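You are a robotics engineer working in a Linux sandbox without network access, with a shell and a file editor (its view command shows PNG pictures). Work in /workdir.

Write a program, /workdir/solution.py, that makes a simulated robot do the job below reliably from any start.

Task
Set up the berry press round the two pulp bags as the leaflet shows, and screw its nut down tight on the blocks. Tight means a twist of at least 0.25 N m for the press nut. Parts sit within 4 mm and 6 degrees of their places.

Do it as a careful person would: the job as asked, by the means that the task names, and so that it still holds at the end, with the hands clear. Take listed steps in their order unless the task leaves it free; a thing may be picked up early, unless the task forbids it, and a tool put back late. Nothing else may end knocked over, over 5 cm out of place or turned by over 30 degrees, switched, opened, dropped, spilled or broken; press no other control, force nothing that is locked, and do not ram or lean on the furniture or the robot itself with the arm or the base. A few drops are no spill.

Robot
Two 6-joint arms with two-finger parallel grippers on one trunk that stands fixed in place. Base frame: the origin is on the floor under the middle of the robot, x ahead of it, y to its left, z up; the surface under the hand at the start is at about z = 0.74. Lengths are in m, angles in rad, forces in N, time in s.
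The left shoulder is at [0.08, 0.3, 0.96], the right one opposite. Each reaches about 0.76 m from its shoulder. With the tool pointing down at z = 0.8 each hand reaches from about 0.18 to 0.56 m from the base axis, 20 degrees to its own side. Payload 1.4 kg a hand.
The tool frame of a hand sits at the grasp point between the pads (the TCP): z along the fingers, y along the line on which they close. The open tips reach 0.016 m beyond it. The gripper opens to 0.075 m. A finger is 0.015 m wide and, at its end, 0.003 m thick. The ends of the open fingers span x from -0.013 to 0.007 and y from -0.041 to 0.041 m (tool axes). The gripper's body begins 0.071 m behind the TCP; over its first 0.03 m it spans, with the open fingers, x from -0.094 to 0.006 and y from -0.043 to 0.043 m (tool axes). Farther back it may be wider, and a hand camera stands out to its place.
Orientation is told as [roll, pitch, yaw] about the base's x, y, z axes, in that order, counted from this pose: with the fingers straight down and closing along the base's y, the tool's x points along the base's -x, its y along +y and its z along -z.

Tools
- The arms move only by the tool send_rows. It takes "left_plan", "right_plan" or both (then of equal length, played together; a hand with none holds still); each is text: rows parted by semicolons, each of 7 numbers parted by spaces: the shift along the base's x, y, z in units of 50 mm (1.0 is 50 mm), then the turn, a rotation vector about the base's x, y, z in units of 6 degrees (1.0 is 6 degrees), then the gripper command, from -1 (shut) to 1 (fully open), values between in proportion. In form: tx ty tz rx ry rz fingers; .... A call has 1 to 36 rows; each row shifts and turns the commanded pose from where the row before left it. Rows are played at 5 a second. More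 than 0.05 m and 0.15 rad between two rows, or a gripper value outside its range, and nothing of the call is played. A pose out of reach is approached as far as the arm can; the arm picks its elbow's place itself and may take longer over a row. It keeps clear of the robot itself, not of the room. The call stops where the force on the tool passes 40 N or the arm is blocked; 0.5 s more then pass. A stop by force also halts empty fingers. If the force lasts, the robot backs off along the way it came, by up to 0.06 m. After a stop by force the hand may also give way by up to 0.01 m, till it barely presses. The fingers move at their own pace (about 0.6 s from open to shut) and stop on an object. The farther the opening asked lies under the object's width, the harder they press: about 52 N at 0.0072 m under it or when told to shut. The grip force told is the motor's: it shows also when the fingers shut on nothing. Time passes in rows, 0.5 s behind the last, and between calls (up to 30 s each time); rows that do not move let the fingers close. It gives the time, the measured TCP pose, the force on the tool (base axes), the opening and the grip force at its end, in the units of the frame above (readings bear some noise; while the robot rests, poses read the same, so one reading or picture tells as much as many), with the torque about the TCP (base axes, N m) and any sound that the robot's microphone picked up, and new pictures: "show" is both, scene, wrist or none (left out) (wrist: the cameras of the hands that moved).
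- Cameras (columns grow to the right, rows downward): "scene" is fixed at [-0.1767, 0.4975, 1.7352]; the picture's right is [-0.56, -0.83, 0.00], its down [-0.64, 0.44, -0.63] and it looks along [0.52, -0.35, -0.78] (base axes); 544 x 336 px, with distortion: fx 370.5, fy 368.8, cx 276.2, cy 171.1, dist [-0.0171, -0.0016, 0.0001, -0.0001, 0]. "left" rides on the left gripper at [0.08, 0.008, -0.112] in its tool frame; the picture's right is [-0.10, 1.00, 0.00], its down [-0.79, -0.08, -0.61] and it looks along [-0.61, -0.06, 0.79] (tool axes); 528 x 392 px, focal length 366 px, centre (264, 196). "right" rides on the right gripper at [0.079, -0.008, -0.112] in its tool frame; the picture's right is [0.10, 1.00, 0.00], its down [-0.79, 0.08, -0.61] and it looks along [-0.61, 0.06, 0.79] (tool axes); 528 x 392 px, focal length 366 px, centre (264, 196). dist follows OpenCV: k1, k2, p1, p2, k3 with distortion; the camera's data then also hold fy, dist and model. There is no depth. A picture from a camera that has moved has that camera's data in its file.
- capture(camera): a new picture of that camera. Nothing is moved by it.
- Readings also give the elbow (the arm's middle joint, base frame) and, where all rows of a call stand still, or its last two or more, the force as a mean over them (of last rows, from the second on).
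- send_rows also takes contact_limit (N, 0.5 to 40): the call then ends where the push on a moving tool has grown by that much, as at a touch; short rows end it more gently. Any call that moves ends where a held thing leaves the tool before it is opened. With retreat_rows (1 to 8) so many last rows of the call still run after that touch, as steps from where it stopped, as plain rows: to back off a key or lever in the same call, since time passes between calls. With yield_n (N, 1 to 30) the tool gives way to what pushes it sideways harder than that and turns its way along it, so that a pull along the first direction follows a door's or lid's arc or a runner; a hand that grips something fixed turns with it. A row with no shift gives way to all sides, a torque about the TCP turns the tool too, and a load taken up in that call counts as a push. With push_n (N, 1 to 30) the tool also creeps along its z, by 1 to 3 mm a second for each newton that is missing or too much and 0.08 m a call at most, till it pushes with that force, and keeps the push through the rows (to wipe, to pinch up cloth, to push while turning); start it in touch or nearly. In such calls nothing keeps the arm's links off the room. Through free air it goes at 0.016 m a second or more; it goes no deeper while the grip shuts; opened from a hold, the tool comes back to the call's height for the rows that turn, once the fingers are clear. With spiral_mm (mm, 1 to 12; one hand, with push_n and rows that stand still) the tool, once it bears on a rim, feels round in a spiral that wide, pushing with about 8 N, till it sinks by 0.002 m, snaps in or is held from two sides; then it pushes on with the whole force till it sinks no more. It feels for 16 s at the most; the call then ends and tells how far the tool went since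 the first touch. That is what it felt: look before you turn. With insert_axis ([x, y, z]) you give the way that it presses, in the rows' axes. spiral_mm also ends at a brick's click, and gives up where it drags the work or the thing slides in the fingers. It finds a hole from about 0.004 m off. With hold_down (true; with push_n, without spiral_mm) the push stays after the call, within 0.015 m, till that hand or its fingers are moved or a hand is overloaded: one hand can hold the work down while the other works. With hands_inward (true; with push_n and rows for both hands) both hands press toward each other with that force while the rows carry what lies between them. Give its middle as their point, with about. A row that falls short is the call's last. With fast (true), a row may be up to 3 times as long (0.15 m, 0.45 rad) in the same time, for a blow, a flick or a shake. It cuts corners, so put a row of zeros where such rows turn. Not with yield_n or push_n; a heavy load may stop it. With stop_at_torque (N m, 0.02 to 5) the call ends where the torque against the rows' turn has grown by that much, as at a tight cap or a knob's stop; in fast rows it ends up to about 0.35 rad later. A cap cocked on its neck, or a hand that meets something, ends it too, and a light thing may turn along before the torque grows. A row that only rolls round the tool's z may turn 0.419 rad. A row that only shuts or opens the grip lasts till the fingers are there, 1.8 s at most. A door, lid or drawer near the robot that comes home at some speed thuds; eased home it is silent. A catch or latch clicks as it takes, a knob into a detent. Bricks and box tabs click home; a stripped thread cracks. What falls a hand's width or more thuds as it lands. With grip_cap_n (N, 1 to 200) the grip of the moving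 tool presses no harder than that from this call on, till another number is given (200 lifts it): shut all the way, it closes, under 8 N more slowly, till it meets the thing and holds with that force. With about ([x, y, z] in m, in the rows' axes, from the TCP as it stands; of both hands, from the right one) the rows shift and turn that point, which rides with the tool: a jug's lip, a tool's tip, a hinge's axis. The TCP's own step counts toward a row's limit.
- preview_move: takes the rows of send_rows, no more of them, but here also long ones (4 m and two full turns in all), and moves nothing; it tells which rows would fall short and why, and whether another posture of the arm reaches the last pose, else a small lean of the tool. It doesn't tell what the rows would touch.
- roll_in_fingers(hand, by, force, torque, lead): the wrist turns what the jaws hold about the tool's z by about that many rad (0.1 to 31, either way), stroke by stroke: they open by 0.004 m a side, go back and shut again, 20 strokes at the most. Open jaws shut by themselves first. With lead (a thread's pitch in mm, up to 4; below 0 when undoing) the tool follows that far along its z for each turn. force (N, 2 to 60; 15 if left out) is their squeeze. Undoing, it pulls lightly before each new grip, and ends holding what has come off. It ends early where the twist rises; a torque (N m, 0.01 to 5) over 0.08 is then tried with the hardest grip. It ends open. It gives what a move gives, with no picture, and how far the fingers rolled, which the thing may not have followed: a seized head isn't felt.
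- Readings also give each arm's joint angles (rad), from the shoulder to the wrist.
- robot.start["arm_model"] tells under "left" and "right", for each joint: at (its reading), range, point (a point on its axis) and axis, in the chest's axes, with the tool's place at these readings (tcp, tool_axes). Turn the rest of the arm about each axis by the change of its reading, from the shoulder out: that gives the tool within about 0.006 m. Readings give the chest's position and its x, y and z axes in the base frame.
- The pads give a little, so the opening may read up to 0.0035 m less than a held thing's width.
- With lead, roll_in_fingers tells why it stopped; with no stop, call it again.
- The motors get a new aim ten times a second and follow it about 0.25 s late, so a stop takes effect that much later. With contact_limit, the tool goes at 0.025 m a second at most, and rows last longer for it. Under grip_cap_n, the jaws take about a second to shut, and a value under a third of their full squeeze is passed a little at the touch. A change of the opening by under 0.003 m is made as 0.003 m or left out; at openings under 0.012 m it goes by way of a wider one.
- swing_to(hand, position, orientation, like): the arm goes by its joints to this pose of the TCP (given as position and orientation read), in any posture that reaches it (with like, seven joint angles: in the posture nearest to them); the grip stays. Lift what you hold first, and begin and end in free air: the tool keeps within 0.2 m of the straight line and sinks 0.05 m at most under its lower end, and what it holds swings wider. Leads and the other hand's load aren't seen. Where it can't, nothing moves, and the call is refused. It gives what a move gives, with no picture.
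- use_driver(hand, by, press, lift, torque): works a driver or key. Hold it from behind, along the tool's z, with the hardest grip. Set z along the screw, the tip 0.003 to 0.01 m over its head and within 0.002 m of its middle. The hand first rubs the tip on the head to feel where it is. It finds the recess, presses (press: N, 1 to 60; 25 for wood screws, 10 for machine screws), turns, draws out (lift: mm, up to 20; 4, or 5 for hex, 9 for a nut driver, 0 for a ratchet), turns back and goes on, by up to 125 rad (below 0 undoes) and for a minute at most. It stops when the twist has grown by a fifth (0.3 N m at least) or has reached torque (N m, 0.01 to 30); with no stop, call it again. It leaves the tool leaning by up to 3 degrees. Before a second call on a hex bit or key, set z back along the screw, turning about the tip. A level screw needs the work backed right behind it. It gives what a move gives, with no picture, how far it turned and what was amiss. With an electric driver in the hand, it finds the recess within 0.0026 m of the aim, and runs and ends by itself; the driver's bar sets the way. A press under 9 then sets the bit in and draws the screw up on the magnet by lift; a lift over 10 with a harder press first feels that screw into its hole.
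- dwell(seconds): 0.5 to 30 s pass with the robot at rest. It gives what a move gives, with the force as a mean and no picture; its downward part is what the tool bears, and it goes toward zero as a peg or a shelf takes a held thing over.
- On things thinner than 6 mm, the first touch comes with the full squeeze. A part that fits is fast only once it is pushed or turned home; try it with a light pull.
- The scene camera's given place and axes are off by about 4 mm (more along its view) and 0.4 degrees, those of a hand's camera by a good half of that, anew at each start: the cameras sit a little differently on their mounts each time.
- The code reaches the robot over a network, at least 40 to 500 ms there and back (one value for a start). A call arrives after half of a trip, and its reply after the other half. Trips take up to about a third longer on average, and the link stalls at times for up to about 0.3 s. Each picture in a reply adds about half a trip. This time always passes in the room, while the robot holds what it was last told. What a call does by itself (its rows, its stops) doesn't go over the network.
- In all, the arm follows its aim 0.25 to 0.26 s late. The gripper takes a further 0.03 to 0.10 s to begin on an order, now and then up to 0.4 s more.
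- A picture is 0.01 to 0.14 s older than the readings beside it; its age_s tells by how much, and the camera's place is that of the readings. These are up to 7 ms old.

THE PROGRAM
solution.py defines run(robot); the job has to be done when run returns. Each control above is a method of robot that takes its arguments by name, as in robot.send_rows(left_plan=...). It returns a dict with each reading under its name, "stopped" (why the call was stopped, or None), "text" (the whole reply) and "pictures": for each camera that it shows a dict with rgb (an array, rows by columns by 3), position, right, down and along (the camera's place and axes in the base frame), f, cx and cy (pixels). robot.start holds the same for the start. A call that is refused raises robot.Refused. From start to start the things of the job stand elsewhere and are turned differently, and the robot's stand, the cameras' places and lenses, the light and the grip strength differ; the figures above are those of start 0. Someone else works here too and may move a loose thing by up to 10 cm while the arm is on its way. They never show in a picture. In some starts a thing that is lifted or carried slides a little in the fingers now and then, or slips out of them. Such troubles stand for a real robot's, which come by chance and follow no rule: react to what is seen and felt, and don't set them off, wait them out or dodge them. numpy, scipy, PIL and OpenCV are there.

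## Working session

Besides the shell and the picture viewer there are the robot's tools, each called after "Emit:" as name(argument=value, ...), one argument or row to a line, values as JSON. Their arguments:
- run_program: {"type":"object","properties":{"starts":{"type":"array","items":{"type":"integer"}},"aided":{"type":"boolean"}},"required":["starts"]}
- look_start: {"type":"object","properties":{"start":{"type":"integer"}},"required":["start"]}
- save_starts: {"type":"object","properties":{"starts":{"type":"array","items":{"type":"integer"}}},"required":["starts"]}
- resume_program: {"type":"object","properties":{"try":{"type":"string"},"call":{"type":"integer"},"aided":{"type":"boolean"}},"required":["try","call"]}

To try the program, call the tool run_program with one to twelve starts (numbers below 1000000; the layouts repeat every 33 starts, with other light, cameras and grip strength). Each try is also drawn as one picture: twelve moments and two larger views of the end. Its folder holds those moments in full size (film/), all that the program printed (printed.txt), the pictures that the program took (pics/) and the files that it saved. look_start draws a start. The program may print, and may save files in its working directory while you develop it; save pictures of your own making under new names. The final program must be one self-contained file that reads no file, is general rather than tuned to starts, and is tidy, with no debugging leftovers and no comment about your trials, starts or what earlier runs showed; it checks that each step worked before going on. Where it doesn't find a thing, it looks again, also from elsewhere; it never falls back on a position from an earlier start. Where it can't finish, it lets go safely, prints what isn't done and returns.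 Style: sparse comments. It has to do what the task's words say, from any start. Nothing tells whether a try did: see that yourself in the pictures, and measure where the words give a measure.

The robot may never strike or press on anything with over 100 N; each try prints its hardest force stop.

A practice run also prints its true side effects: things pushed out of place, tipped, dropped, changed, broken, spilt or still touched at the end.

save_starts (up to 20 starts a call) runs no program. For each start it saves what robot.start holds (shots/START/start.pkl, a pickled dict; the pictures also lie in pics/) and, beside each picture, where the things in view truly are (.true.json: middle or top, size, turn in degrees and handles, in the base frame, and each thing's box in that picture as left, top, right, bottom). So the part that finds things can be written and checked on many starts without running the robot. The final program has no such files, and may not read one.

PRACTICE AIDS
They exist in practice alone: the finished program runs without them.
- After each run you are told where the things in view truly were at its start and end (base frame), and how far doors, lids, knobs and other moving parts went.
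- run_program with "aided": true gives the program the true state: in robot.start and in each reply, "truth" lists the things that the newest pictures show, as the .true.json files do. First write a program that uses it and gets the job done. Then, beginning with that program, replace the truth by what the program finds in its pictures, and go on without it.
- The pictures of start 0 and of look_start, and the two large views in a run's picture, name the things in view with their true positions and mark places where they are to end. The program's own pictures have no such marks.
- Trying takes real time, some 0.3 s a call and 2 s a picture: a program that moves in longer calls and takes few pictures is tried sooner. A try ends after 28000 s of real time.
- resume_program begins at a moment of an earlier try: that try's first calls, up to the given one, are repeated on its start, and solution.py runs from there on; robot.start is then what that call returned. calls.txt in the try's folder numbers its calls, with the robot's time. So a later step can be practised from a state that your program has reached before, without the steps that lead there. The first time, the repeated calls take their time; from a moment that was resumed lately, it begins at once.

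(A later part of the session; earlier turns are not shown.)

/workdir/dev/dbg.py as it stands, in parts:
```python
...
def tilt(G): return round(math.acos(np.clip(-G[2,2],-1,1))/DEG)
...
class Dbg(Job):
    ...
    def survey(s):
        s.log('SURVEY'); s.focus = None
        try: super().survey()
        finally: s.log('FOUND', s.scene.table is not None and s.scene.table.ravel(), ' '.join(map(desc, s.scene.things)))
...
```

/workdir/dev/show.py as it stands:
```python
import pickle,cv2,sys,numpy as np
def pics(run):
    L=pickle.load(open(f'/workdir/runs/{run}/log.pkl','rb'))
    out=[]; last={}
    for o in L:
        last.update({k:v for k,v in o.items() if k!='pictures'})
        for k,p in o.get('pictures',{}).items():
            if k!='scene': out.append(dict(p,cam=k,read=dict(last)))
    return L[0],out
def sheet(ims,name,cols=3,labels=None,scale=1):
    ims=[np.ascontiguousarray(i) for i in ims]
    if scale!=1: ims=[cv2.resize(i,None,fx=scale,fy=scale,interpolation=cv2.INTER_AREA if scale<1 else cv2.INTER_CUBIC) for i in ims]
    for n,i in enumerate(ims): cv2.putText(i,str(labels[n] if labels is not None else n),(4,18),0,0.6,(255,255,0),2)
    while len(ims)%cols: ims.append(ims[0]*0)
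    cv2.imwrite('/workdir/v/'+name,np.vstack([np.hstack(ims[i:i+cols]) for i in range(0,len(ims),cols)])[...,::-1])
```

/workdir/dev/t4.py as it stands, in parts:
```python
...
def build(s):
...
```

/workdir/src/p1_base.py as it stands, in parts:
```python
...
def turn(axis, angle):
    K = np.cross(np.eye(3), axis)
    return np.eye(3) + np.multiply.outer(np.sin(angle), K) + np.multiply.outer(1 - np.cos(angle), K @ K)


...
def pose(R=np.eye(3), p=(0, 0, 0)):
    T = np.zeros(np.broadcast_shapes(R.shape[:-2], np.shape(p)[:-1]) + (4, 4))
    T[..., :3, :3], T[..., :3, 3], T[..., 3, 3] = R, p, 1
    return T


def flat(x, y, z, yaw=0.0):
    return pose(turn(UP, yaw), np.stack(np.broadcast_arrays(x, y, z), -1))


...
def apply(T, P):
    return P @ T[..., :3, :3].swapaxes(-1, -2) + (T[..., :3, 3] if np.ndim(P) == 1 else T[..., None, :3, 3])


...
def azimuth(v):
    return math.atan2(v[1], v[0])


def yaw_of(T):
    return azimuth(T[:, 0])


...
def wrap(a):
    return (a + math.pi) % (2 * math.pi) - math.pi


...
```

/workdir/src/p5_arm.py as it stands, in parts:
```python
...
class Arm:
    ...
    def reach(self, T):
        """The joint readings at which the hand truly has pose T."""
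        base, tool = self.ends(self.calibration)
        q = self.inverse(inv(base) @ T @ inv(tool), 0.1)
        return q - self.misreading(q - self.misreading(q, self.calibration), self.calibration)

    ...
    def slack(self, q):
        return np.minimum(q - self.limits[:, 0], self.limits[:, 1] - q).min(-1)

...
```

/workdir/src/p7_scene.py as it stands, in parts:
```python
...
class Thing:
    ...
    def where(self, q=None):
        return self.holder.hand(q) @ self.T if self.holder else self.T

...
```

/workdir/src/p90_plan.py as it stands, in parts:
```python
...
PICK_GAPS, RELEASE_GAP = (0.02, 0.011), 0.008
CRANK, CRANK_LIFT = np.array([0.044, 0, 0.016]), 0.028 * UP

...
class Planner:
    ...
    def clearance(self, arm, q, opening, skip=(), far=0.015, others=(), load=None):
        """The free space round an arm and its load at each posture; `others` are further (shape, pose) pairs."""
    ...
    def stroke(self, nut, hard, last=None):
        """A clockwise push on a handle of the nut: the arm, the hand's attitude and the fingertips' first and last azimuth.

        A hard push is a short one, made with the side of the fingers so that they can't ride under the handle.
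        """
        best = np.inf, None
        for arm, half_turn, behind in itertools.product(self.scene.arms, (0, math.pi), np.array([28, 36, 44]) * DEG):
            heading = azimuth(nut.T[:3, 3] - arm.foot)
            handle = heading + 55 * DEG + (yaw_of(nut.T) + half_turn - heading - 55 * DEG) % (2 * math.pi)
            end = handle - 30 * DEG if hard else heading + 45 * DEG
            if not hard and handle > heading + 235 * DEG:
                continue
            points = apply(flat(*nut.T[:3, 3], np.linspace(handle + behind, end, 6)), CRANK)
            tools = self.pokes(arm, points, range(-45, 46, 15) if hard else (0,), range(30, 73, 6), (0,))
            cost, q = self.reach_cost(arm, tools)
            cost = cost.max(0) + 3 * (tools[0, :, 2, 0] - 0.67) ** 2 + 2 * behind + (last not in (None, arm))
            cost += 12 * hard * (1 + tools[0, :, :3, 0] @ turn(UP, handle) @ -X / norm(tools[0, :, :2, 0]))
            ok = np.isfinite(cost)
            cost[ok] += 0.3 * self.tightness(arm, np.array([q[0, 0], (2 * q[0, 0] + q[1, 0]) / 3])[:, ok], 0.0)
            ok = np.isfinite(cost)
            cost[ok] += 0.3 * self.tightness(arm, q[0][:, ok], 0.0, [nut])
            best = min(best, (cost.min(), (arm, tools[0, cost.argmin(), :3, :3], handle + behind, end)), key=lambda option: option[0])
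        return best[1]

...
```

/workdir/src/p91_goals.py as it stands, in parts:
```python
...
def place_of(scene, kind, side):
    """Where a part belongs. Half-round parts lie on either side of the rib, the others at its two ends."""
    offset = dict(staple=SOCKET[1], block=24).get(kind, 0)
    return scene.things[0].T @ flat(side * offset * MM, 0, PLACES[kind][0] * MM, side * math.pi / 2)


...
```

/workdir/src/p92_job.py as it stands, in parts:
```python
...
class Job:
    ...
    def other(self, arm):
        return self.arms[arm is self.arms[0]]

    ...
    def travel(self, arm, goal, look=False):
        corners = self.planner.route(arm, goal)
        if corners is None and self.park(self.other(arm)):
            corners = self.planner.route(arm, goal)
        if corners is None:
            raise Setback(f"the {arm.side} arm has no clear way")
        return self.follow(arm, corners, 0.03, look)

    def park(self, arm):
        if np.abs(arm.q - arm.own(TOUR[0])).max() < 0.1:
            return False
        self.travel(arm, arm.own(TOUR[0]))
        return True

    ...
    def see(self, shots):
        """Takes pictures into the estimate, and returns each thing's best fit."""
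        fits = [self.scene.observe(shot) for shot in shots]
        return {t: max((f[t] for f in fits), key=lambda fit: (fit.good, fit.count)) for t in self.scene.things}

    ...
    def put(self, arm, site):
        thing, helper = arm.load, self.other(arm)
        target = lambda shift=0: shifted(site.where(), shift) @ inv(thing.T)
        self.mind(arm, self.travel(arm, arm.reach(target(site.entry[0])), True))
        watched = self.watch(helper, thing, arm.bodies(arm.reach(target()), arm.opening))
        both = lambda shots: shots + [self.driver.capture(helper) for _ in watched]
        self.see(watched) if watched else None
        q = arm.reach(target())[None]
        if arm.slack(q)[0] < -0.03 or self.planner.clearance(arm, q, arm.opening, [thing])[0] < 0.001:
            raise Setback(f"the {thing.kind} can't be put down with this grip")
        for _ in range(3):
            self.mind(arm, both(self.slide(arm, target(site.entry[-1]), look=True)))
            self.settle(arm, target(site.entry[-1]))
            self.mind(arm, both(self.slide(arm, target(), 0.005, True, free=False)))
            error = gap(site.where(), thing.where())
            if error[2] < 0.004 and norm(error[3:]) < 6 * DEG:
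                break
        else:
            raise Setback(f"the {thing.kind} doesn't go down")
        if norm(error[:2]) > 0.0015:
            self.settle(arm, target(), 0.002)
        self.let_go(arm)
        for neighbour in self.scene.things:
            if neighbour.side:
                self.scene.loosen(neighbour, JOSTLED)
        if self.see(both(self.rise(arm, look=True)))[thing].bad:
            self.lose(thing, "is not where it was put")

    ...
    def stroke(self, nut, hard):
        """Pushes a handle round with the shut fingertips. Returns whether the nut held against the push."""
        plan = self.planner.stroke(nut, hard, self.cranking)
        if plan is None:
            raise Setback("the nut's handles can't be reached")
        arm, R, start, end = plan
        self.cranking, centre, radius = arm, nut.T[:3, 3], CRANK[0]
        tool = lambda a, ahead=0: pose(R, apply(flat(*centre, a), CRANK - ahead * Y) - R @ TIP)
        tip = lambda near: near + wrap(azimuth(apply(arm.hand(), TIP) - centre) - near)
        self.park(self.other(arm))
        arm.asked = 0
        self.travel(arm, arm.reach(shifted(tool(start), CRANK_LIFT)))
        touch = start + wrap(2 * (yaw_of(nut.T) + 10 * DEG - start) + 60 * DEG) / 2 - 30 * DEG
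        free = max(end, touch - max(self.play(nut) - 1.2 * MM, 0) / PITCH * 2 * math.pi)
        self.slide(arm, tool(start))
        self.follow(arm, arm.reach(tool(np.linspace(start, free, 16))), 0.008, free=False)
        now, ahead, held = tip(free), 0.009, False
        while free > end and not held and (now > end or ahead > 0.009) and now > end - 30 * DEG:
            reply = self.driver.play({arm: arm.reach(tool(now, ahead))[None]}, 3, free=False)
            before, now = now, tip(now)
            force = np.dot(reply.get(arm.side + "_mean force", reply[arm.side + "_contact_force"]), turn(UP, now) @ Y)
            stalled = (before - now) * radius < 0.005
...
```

```bash
cd /workdir; python - <<'EOF'
def sub(path, a, b):
    s = open(path).read(); assert s.count(a) == 1, (path, s.count(a), a); open(path, 'w').write(s.replace(a, b))
P='src/p90_plan.py'; J='src/p92_job.py'
sub(P, "the arm, the hand's attitude and the fingertips' first and last azimuth.", "arm, hand attitude, and the azimuths to start, touch and end at.")
sub(P, "handle + behind, end)), key", "handle + behind, handle + TIP_LAG, end)), key")
sub(P, "CRANK, CRANK_LIFT = np.array([0.044, 0, 0.016]), 0.028 * UP", "CRANK, CRANK_LIFT, TIP_LAG = np.array([0.044, 0, 0.016]), 0.028 * UP, 10 * DEG")
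sub(P, "            best = min(best, (cost.min(), (arm, tools[0, cost.argmin(), :3, :3], handle + behind, handle + TIP_LAG, end)), key=lambda option: option[0])",
"""            if cost.min() < best[0]:
                best = cost.min(), (arm, tools[0, cost.argmin(), :3, :3], handle + behind, handle + TIP_LAG, end)""")
sub(J, "arm, R, start, end = plan", "arm, R, start, touch, end = plan")
sub(J, "        touch = start + wrap(2 * (yaw_of(nut.T) + 10 * DEG - start) + 60 * DEG) / 2 - 30 * DEG\n", "")
sub(J, "        self.see(watched) if watched else None\n", "        if watched:\n            self.see(watched)\n")
EOF
cat > dev/t7.py <<'EOF'
import sys; sys.path.insert(0,'/workdir/dev')
exec(open('/workdir/dev/dbg.py').read())
from t4 import build
for s in (0,2,4,7,11,12,26,32):
    sc=build(s); pl=Planner(sc)
    for kind in PLACES:
        for t,side in zip(sc.of(kind),(1,-1)): t.T=place_of(sc,kind,side)
    nut=sc.of('nut')[0]; out=[]; t0=time.time()
    for yaw in range(0,180,30):
        nut.T=sc.things[0].T@flat(0,0,0.175,yaw*DEG); o=''
        for hard in (False,True):
            p=pl.stroke(nut,hard)
            o+= 'NONE ' if p is None else '%s p%d b%d %s'%(p[0].side[0],tilt(p[1]),round((p[2]-p[3])/DEG+10), 'a%d |'%(wrap(yaw_of(p[1])-p[3]+TIP_LAG)/DEG) if hard else '/')
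        out.append(o)
    print(s,sc.things[0].T[:2,3],' '.join(out),'%.1f'%((time.time()-t0)/12))
EOF
cd dev; python t7.py
```

```text
0 [0.49 0.03] l p30 b36 /l p30 b28 a-4 | l p30 b28 /r p30 b28 a8 | l p30 b28 /r p30 b28 a5 | l p30 b28 /l p30 b28 a17 | l p30 b28 /l p30 b28 a0 | l p30 b28 /l p30 b28 a-2 | 0.6
2 [ 0.59 -0.02] r p48 b28 /r p42 b28 a0 | r p48 b28 /r p36 b28 a-2 | l p54 b28 /r p42 b28 a-4 | r p48 b28 /l p60 b28 a17 | r p48 b28 /l p42 b28 a15 | r p48 b28 /l p36 b28 a-1 | 0.4
4 [ 0.49 -0.07] r p30 b28 /r p30 b28 a0 | r p30 b28 /r p30 b28 a-1 | r p30 b36 /r p30 b28 a-4 | r p30 b28 /r p30 b36 a-21 | r p30 b28 /l p30 b28 a5 | r p30 b28 /l p30 b28 a3 | 0.6
7 [ 0.44 -0.07] r p30 b28 /r p30 b28 a4 | r p30 b28 /r p30 b28 a1 | r p30 b36 /r p30 b28 a-1 | r p30 b28 /l p30 b28 a19 | r p30 b28 /l p30 b28 a2 | r p30 b28 /l p30 b28 a0 | 0.6Traceback (most recent call last):
  File "/workdir/dev/t7.py", line 8, in <module>
    nut=sc.of('nut')[0]; out=[]; t0=time.time()
        ~~~~~~~~~~~~^^^
IndexError: list index out of range
```

Emit:
resume_program(
  try="013_start3",
  call=209,
)

```text
start 3: the program ran to its end; ended at 983 s after 128 calls; force stops 0; side effects: none; picture: runs/021_start3/film.png
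truly, at the start (base frame, m): pulp bag middle [0.709, -0.105, 0.771], turned 137.0 degrees; basket half middle [0.591, -0.345, 0.787], turned -117.0 degrees; brass staple middle [0.303, -0.173, 0.766], turned -78.0 degrees; half-round board middle [0.329, 0.176, 0.758], turned -129.0 degrees; press block middle [0.404, -0.387, 0.753], turned 172.0 degrees; pulp bag middle [0.547, 0.191, 0.771], turned 180.0 degrees; basket half middle [0.487, 0.36, 0.787], turned 45.0 degrees; brass staple middle [0.289, -0.108, 0.766], turned -78.0 degrees; half-round board middle [0.312, 0.396, 0.758], turned 43.0 degrees; press block middle [0.481, -0.135, 0.753], turned 57.0 degrees; press nut middle [0.331, 0.002, 0.758], turned 0.0 degrees; staple holder middle [0.296, -0.141, 0.754], turned -78.0 degrees; leaflet middle [0.763, 0.254, 0.873], turned -80.0 degrees
truly, at the end (base frame, m): pulp bag middle [0.49, 0.065, 0.816], turned 89.0 degrees; basket half middle [0.492, -0.009, 0.827], turned -89.0 degrees; brass staple middle [0.575, 0.031, 0.857], turned -89.0 degrees; half-round board middle [0.492, -0.006, 0.865], turned -90.0 degrees; press block middle [0.515, 0.03, 0.896], turned -90.0 degrees; pulp bag middle [0.491, -0.005, 0.816], turned -90.0 degrees; basket half middle [0.492, 0.069, 0.827], turned 90.0 degrees; brass staple middle [0.408, 0.03, 0.857], turned -89.0 degrees; half-round board middle [0.491, 0.066, 0.865], turned 90.0 degrees; press block middle [0.466, 0.03, 0.896], turned 89.0 degrees; press nut middle [0.49, 0.03, 0.927], turned -48.0 degrees; staple holder middle [0.296, -0.14, 0.754], turned -77.0 degrees
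The press is set up and its nut is tight.
misfits bag 0.48 bag 0.40 hal 0.36 hal 0.48 boa 0.59 boa 0.18 blo 0.35 blo 0.24 nut 0.09 sta 0.58 sta 0.29 | real 422s
```

```bash
cd /workdir; grep -v "  move" runs/021_start3/log.txt | cut -c1-150 | grep -v "see l nut"; grep "  move" runs/021_start3/log.txt | head -14 | cut -c1-100
```

```text
c211 4s PICK nut(335,-1,759 y-1 l0) left grip [-3.  0. 28.] tilt 28 width 33.8
c217 23s PUT nut 1 [0.495 0.025 0.921] cost 0.0
c219 40s   see r nut n153 e0.75 c0.86 [0.3 -0.0 -0.1|0.0 0.1 -0.0] 
c221 47s   see lr nut n332 e0.71 c0.89 [-0.2 0.0 0.0|0.1 0.0 -0.1] 
c224 55s   see lr nut n336 e0.72 c0.89 [-0.0 0.0 -0.0|-0.0 0.1 0.1] 
c224 55s   let go
c228 63s   see lr nut n249 e0.74 c0.86 [-0.2 0.0 -1.9|-0.3 -0.3 -0.2] 
c228 63s RESULT nut [-0.3 0.5 -0.5|0.2 -0.2 -0.3] misfit 0.15
c234 88s STROKE l  False play 10.88 nut(495,26,938 y-179 l0) F []
c239 110s STROKE l  False play 9.98 nut(495,26,937 y0 l0) F []
c244 130s STROKE l  False play 9.01 nut(495,26,936 y-179 l0) F []
c249 150s STROKE l  False play 8.17 nut(495,26,935 y0 l0) F []
c255 171s STROKE l  False play 7.07 nut(495,26,934 y-177 l0) F []
c261 192s STROKE l  False play 6.06 nut(495,26,933 y1 l0) F []
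c267 210s STROKE l  False play 5.11 nut(495,26,932 y-177 l0) F []
c273 228s STROKE l  False play 4.21 nut(495,26,931 y2 l0) F []
c279 251s STROKE l  False play 3.31 nut(495,26,930 y-178 l0) F []
c284 275s STROKE l  False play 2.30 nut(495,26,929 y0 l0) F []
c289 298s STROKE l  False play 1.41 nut(495,26,928 y-179 l0) F []
c306 341s STROKE l  True play 0.57 nut(495,26,927 y27 l0) F [1, 3, 6, 7, 6, 8, 8, 8, 9, 9, 8, 10]
c317 370s   see r nut n285 e0.78 c0.88 [0.1 -0.1 -0.1|-0.0 -0.0 -8.6] 
c317 370s STROKE r hard False play 0.23 nut(495,26,927 y-23 l0) F [3, 5, 8, 8, 8]
c323 384s   see r nut n311 e0.76 c0.90 [0.1 -0.1 0.1|0.0 -0.0 -9.3] 
c323 384s STROKE r  True play 0.27 nut(495,26,927 y-34 l0) F [10]
c336 418s STROKE l hard True play 0.04 nut(495,26,927 y-48 l0) F [5, 6, 7, 11, 13, 12, 16]
c212 9s   move r 1 [-1.0 -0.3 -0.4|0.1 -0.1 0.3] F [ 4. -0.  1.] op 34.4
c213 12s   move l 1 [0.7 -2.5 0.8|-0.4 -0.3 -0.0] F [-3.  5.  1.] op 54.2
c214 14s   move l 4 [0.3 -0.3 0.7|-0.3 -0.1 -0.1] F [ 2. -1.  1.] op 54.2
c215 16s   move l 4 [-0.5 0.8 -0.8|0.2 0.3 0.1] F [-2.  3.  2.] op 54.2
c217 23s   move l 4 [-1.9 0.8 -2.4|0.4 0.4 -0.3] F [ 1. -1. -7.] op 33.7
c218 30s   move l 3 [-1.4 4.2 -0.3|0.4 0.3 0.2] F [ 3. -2. -2.] op 33.7
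c219 40s   move r 1 [-0.3 1.4 0.2|0.1 -0.2 -0.0] F [-6. -3. -4.] op 0.0
c220 45s   move l 4 [-1.1 -0.2 -0.7|0.2 0.3 -0.1] F [11. -5. -1.] op 33.7
c222 49s   move l 4 [-0.7 -0.6 -0.2|-0.0 -0.1 -0.1] F [ 9. -6. -1.] op 33.7
c223 54s   move l 4 [-0.2 0.0 0.9|0.4 0.1 0.0] F [ 6. -4. -1.] op 33.7
c225 57s   move l 1 [-0.6 0.3 -1.6|-0.0 0.2 0.1] F [ 8. -5.  1.] op 33.7
c227 61s   move l 4 [1.8 -1.4 3.2|-0.5 -0.8 -0.1] F [-8.  6. -4.] op 42.7
c229 68s   move r 1 [-1.0 -0.2 1.1|0.2 -0.2 0.2] F [4. 0. 2.] op 0.0
c230 72s   move l 3 [0.8 -1.3 0.8|-0.2 -0.2 0.3] F [ 5. -4.  2.] op 0.0
```

View /workdir/runs/021_start3/film.png

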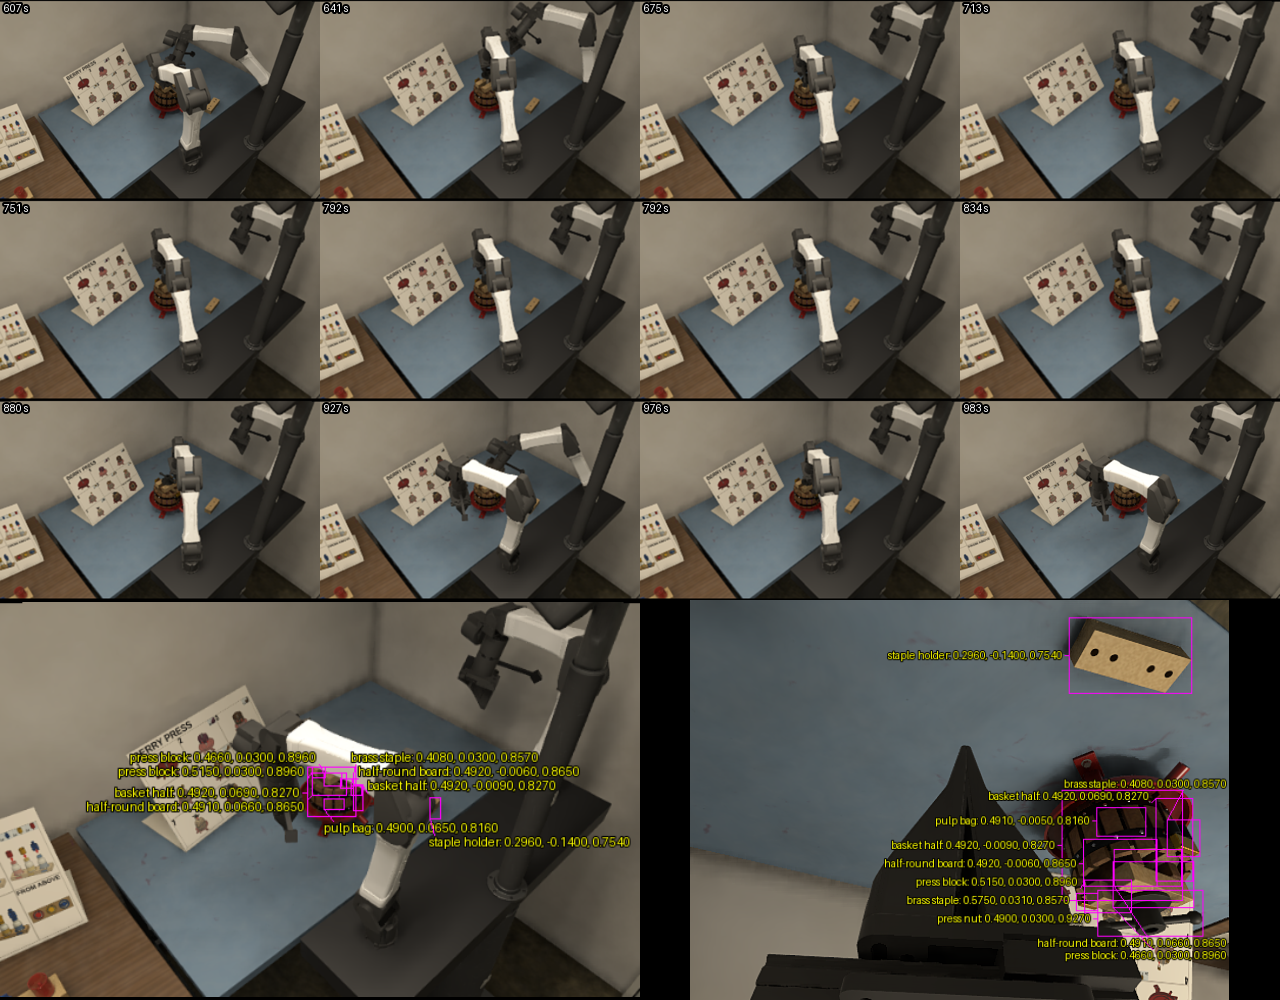

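```bash
cd /workdir; ls -la v pics | head -20; ls runs/00[3-9]*/ | head -70 | tr '\n' ' '; grep -l leaflet dev/*.py
```

```text
pics:
total 8
drwxr-xr-x 2 agent agent 4096 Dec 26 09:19 .
drwxr-xr-x 9 agent agent 4096 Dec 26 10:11 ..

v:
total 2016
drwxr-xr-x 2 agent agent    4096 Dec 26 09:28 .
drwxr-xr-x 9 agent agent    4096 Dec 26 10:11 ..
-rw-r--r-- 1 agent agent  851449 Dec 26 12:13 a.png
-rw-r--r-- 1 agent agent 1203753 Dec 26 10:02 b.png
runs/003_start0/: calls.txt film film.png log.pkl pics printed.txt solution.py  runs/004_start0/: calls.txt film film.png log.pkl pics printed.txt solution.py  runs/005_start0/: calls.txt film film.png log.pkl pics printed.txt solution.py  runs/006_start0/: calls.txt film film.png log.pkl pics printed.txt solution.py  runs/007_start4/: calls.txt film film.png log.pkl pics printed.txt solution.py  runs/008_start0/: calls.txt film film.png pics printed.txt rec.pkl solution.py  runs/008_start7/: calls.txt film film.png pics printed.txt rec.pkl solution.py  runs/009_start0/: calls.txt film film.png log.pkl pics printed.txt dev/lib.py
dev/mot0.py
dev/t2.py
dev/t3.py
```

```bash
cd /workdir/dev; cat > leaf.py <<'EOF'
from lib import *
import os
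best=[]
for f in sorted(glob.glob('/workdir/runs/0*/pics/*.png')):
    if 'scene' in f: continue
    im=cv2.imread(f); g=im.astype(int); white=((g.min(2)>150)&(g.max(2)-g.min(2)<45)); red=(g[...,2]>1.6*g[...,1])&(g[...,2]>70)
    near=cv2.dilate(white.astype(np.uint8),np.ones((9,9)))>0
    best.append((white.mean()*((red&near).sum()>300),f))
best.sort(reverse=True); print(best[:8])
sheet([cv2.imread(f)[...,::-1] for _,f in best[:6]],'a.png',3,[f[14:] for _,f in best[:6]],1)
EOF
python leaf.py
```

```text
[(np.float64(0.4520427489177489), '/workdir/runs/013_start31/pics/149_right.png'), (np.float64(0.45094600340136054), '/workdir/runs/013_start31/pics/206_right.png'), (np.float64(0.4157921691403834), '/workdir/runs/013_start31/pics/140_right.png'), (np.float64(0.4138402520098949), '/workdir/runs/013_start31/pics/182_right.png'), (np.float64(0.39390074211502785), '/workdir/runs/006_start0/pics/143_right.png'), (np.float64(0.3743139301175015), '/workdir/runs/013_start31/pics/142_right.png'), (np.float64(0.3725987554112554), '/workdir/runs/013_start31/pics/213_right.png'), (np.float64(0.36553996598639454), '/workdir/runs/013_start31/pics/085_right.png')]
```

View /workdir/v/a.png

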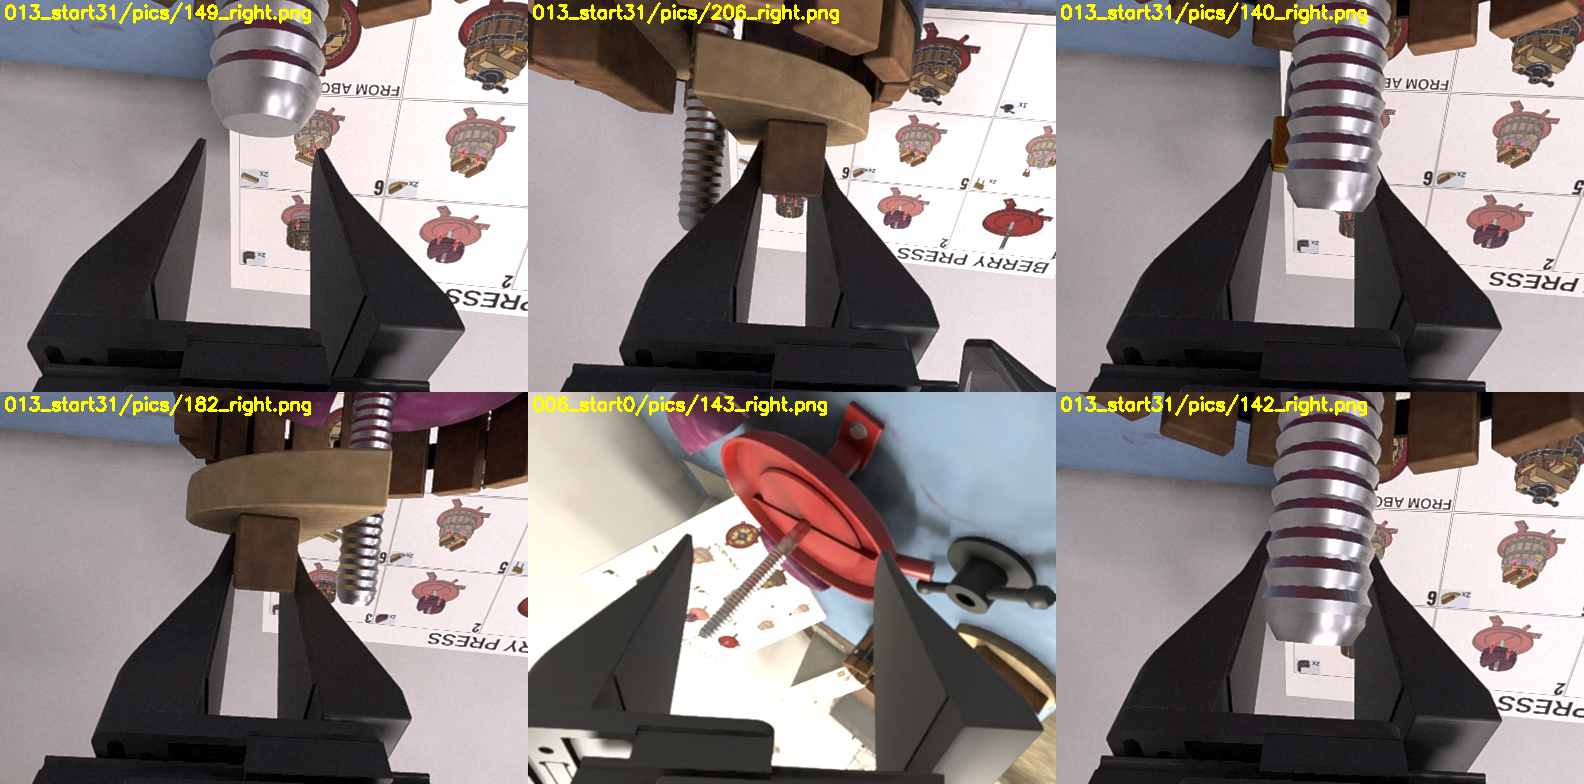

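```bash
cd /workdir; cat > solution.py <<'EOF'
exec(open('/workdir/dev/dbg.py').read())
def run(robot):
    j = Dbg(robot); j.survey(); lf = j.scene.of('leaflet')[0]; arm = j.arms[0]; k = 0
    for x, s in ((0.15, 0.2), (-0.15, 0.2), (0.15, 0.5)):
        p = apply(lf.T, np.array([x, -0.096 + 0.151 * s, 0.003 + 0.262 * s]))
        best = None
        for a in j.arms:
            heading = azimuth(p - a.foot)
            swing, dip, roll, distance = (v.ravel() for v in np.meshgrid(range(-40, 41, 10), range(10, 50, 10), (0,), (0.15, 0.17, 0.2, 0.24, 0.28)))
            sight = turn(UP, heading + swing * DEG) @ turn(Y, dip * DEG) @ np.c_[Y, UP, X] @ turn(UP, roll * DEG)
            q = a.reach(pose(sight @ turn(X, -14 * DEG), p - distance[:, None] * sight[..., 2]) @ inv(a.camera))
            ok = (a.slack(q) > 0.05) & (j.planner.clearance(a, q, np.full(len(q), 0.0), (), 0.03) > 0.02)
            if ok.any():
                c = np.where(ok, distance + 0.001 * np.abs(swing), 9); i = c.argmin()
                if best is None or c[i] < best[0]: best = c[i], a, q[i]
        if best:
            j.park(j.other(best[1])); sh = j.travel(best[1], best[2], True)[0]; cv2.imwrite('leaf%d.png' % k, sh.view.rgb[..., ::-1]); pickle.dump((sh.eye, sh.view.f, sh.view.cx, sh.view.cy, lf.T), open('leaf%d.pkl' % k, 'wb')); k += 1; print(best[0])
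EOF
```

```text
(no output)
```

Emit:
run_program(
  starts=[31],
)

```text
start 31: the program ran to its end; ended at 124 s after 19 calls; force stops 0; side effects: none; picture: runs/022_start31/film.png
truly, at the start (base frame, m): pulp bag middle [0.646, -0.262, 0.771], turned 37.0 degrees; basket half middle [0.51, -0.346, 0.787], turned -174.0 degrees; brass staple middle [0.389, -0.237, 0.766], turned -78.0 degrees; half-round board middle [0.378, 0.101, 0.758], turned 108.0 degrees; press block middle [0.452, -0.521, 0.753], turned 149.0 degrees; pulp bag middle [0.578, 0.144, 0.771], turned -127.0 degrees; basket half middle [0.556, 0.322, 0.787], turned 61.0 degrees; brass staple middle [0.376, -0.172, 0.766], turned -78.0 degrees; half-round board middle [0.39, 0.309, 0.758], turned -17.0 degrees; press block middle [0.362, -0.374, 0.753], turned -109.0 degrees; press nut middle [0.373, -0.019, 0.758], turned 156.0 degrees; staple holder middle [0.383, -0.204, 0.754], turned -78.0 degrees
truly, at the end (base frame, m): pulp bag middle [0.646, -0.262, 0.771], turned 37.0 degrees; basket half middle [0.51, -0.346, 0.787], turned -174.0 degrees; brass staple middle [0.389, -0.237, 0.766], turned -78.0 degrees; half-round board middle [0.378, 0.101, 0.758], turned 108.0 degrees; press block middle [0.452, -0.521, 0.753], turned 149.0 degrees; pulp bag middle [0.578, 0.144, 0.771], turned -127.0 degrees; basket half middle [0.556, 0.322, 0.787], turned 61.0 degrees; brass staple middle [0.376, -0.172, 0.766], turned -78.0 degrees; half-round board middle [0.39, 0.309, 0.758], turned -17.0 degrees; press block middle [0.362, -0.374, 0.753], turned -109.0 degrees; press nut middle [0.373, -0.019, 0.758], turned 156.0 degrees; leaflet middle [0.814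, 0.116, 0.873], turned -83.0 degrees; staple holder middle [0.383, -0.204, 0.754], turned -78.0 degrees
0.2
0.17
0.28
```

```bash
cd /workdir/dev; python - <<'EOF'
from lib import *
ims=[cv2.imread(f'/workdir/runs/022_start31/leaf{k}.png')[::-1,::-1,::-1].copy() for k in range(3)]
sheet(ims,'a.png',3,['0','1','2'],1)
EOF
cut -c1-110 ../runs/022_start31/log.txt | head -60
```

```text
c0 0s SURVEY
c6 28s     trial leaflet [878. 116. 872.] y-96 l0 0.25
c6 28s     trial leaflet [900. 100. 872.] y-80 l0 0.11
c6 28s     trial leaflet [900. 250. 872.] y50 l0 0.13
c6 28s     trial leaflet [915. 145. 872.] y50 l0 0.14
c6 28s     trial leaflet [830.  90. 872.] y-120 l0 0.13
c6 28s     trial leaflet [947. -64. 873.] y-87 l0 0.17
c6 29s     trial leaflet [885. -65. 872.] y-59 l0 0.13
c6 29s     trial leaflet [813. 121. 873.] y-82 l0 0.63
c6 29s     trial bag [576. 145. 771.] y-127 l0 0.72
c6 29s     trial bag [ 644. -264.  771.] y37 l0 0.78
c6 30s     trial half [551. 324. 788.] y60 l0 0.64
c6 30s     trial half [ 507. -348.  788.] y-174 l0 0.64
c6 30s     trial half [563. 314. 788.] y38 l0 0.50
c6 30s     trial half [ 509. -333.  788.] y163 l0 0.48
c6 31s     trial half [536. 330. 788.] y83 l0 0.53
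c6 31s     trial half [ 515. -322.  788.] y148 l0 0.32
c6 31s     trial half [570. 300. 788.] y16 l0 0.42
c6 31s     trial half [ 511. -363.  788.] y-152 l0 0.47
c6 32s     trial half [ 310. -350.  777.] y70 l89 0.04
c6 32s     trial half [ 480. -450.  777.] y-30 l89 0.03
c6 32s     trial half [ 305. -355.  777.] y-109 l89 0.03
c6 32s     trial half [ 470. -440.  777.] y-50 l89 0.02
c6 32s     trial half [ 465. -445.  777.] y130 l89 0.02
c6 32s     trial half [ 465. -445.  777.] y150 l89 0.02
c6 33s     trial half [330. 330. 777.] y80 l89 0.02
c6 33s     trial half [ 320. -320.  777.] y70 l89 0.02
c6 33s     trial half [ 435. -565.  777.] y-30 l89 0.07
c6 33s     trial half [ 445. -565.  777.] y170 l89 0.05
c6 34s     trial half [ 517. -356.  776.] y150 l93 0.21
c6 34s     trial half [ 430. -530.  777.] y-80 l89 0.02
c6 34s     trial half [ 515. -355.  777.] y-160 l89 0.18
c6 34s     trial half [ 450. -570.  777.] y-10 l89 0.05
c6 34s     trial half [ 370. -400.  777.] y20 l89 0.02
c6 34s     trial half [ 425. -555.  777.] y-50 l89 0.04
c6 35s     trial half [ 507. -348.  788.] y-174 l0 0.64
c6 35s     trial half [ 509. -333.  788.] y163 l0 0.48
c6 35s     trial half [ 515. -322.  788.] y148 l0 0.32
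c6 35s     trial half [ 511. -363.  788.] y-152 l0 0.47
c6 36s     trial half [ 521. -375.  788.] y-130 l0 0.35
c6 36s     trial half [300. 140. 788.] y-130 l0 0.03
c6 36s     trial half [295. 285. 788.] y-100 l0 0.02
c6 36s     trial half [300. 270. 788.] y-80 l0 0.03
c6 37s     trial half [ 310. -350.  777.] y70 l89 0.04
c6 37s     trial half [ 480. -450.  777.] y-30 l89 0.03
c6 37s     trial half [ 305. -355.  777.] y-109 l89 0.03
c6 37s     trial half [ 470. -440.  777.] y-50 l89 0.02
c6 37s     trial half [ 465. -445.  777.] y130 l89 0.02
c6 37s     trial half [ 465. -445.  777.] y150 l89 0.02
c6 38s     trial half [330. 330. 777.] y80 l89 0.02
c6 38s     trial half [ 320. -320.  777.] y70 l89 0.02
c6 39s     trial half [ 435. -565.  777.] y-30 l89 0.07
c6 39s     trial half [ 445. -565.  777.] y170 l89 0.05
c6 39s     trial half [ 517. -356.  776.] y150 l93 0.21
c6 39s     trial half [ 430. -530.  777.] y-80 l89 0.02
c6 39s     trial half [ 515. -355.  777.] y-160 l89 0.18
c6 39s     trial half [ 450. -570.  777.] y-10 l89 0.05
c6 39s     trial half [ 370. -400.  777.] y20 l89 0.02
c6 39s     trial half [ 425. -555.  777.] y-50 l89 0.04
c6 40s     trial loaded_holder [ 381. -207.  764.] y-78 l0 0.74
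```

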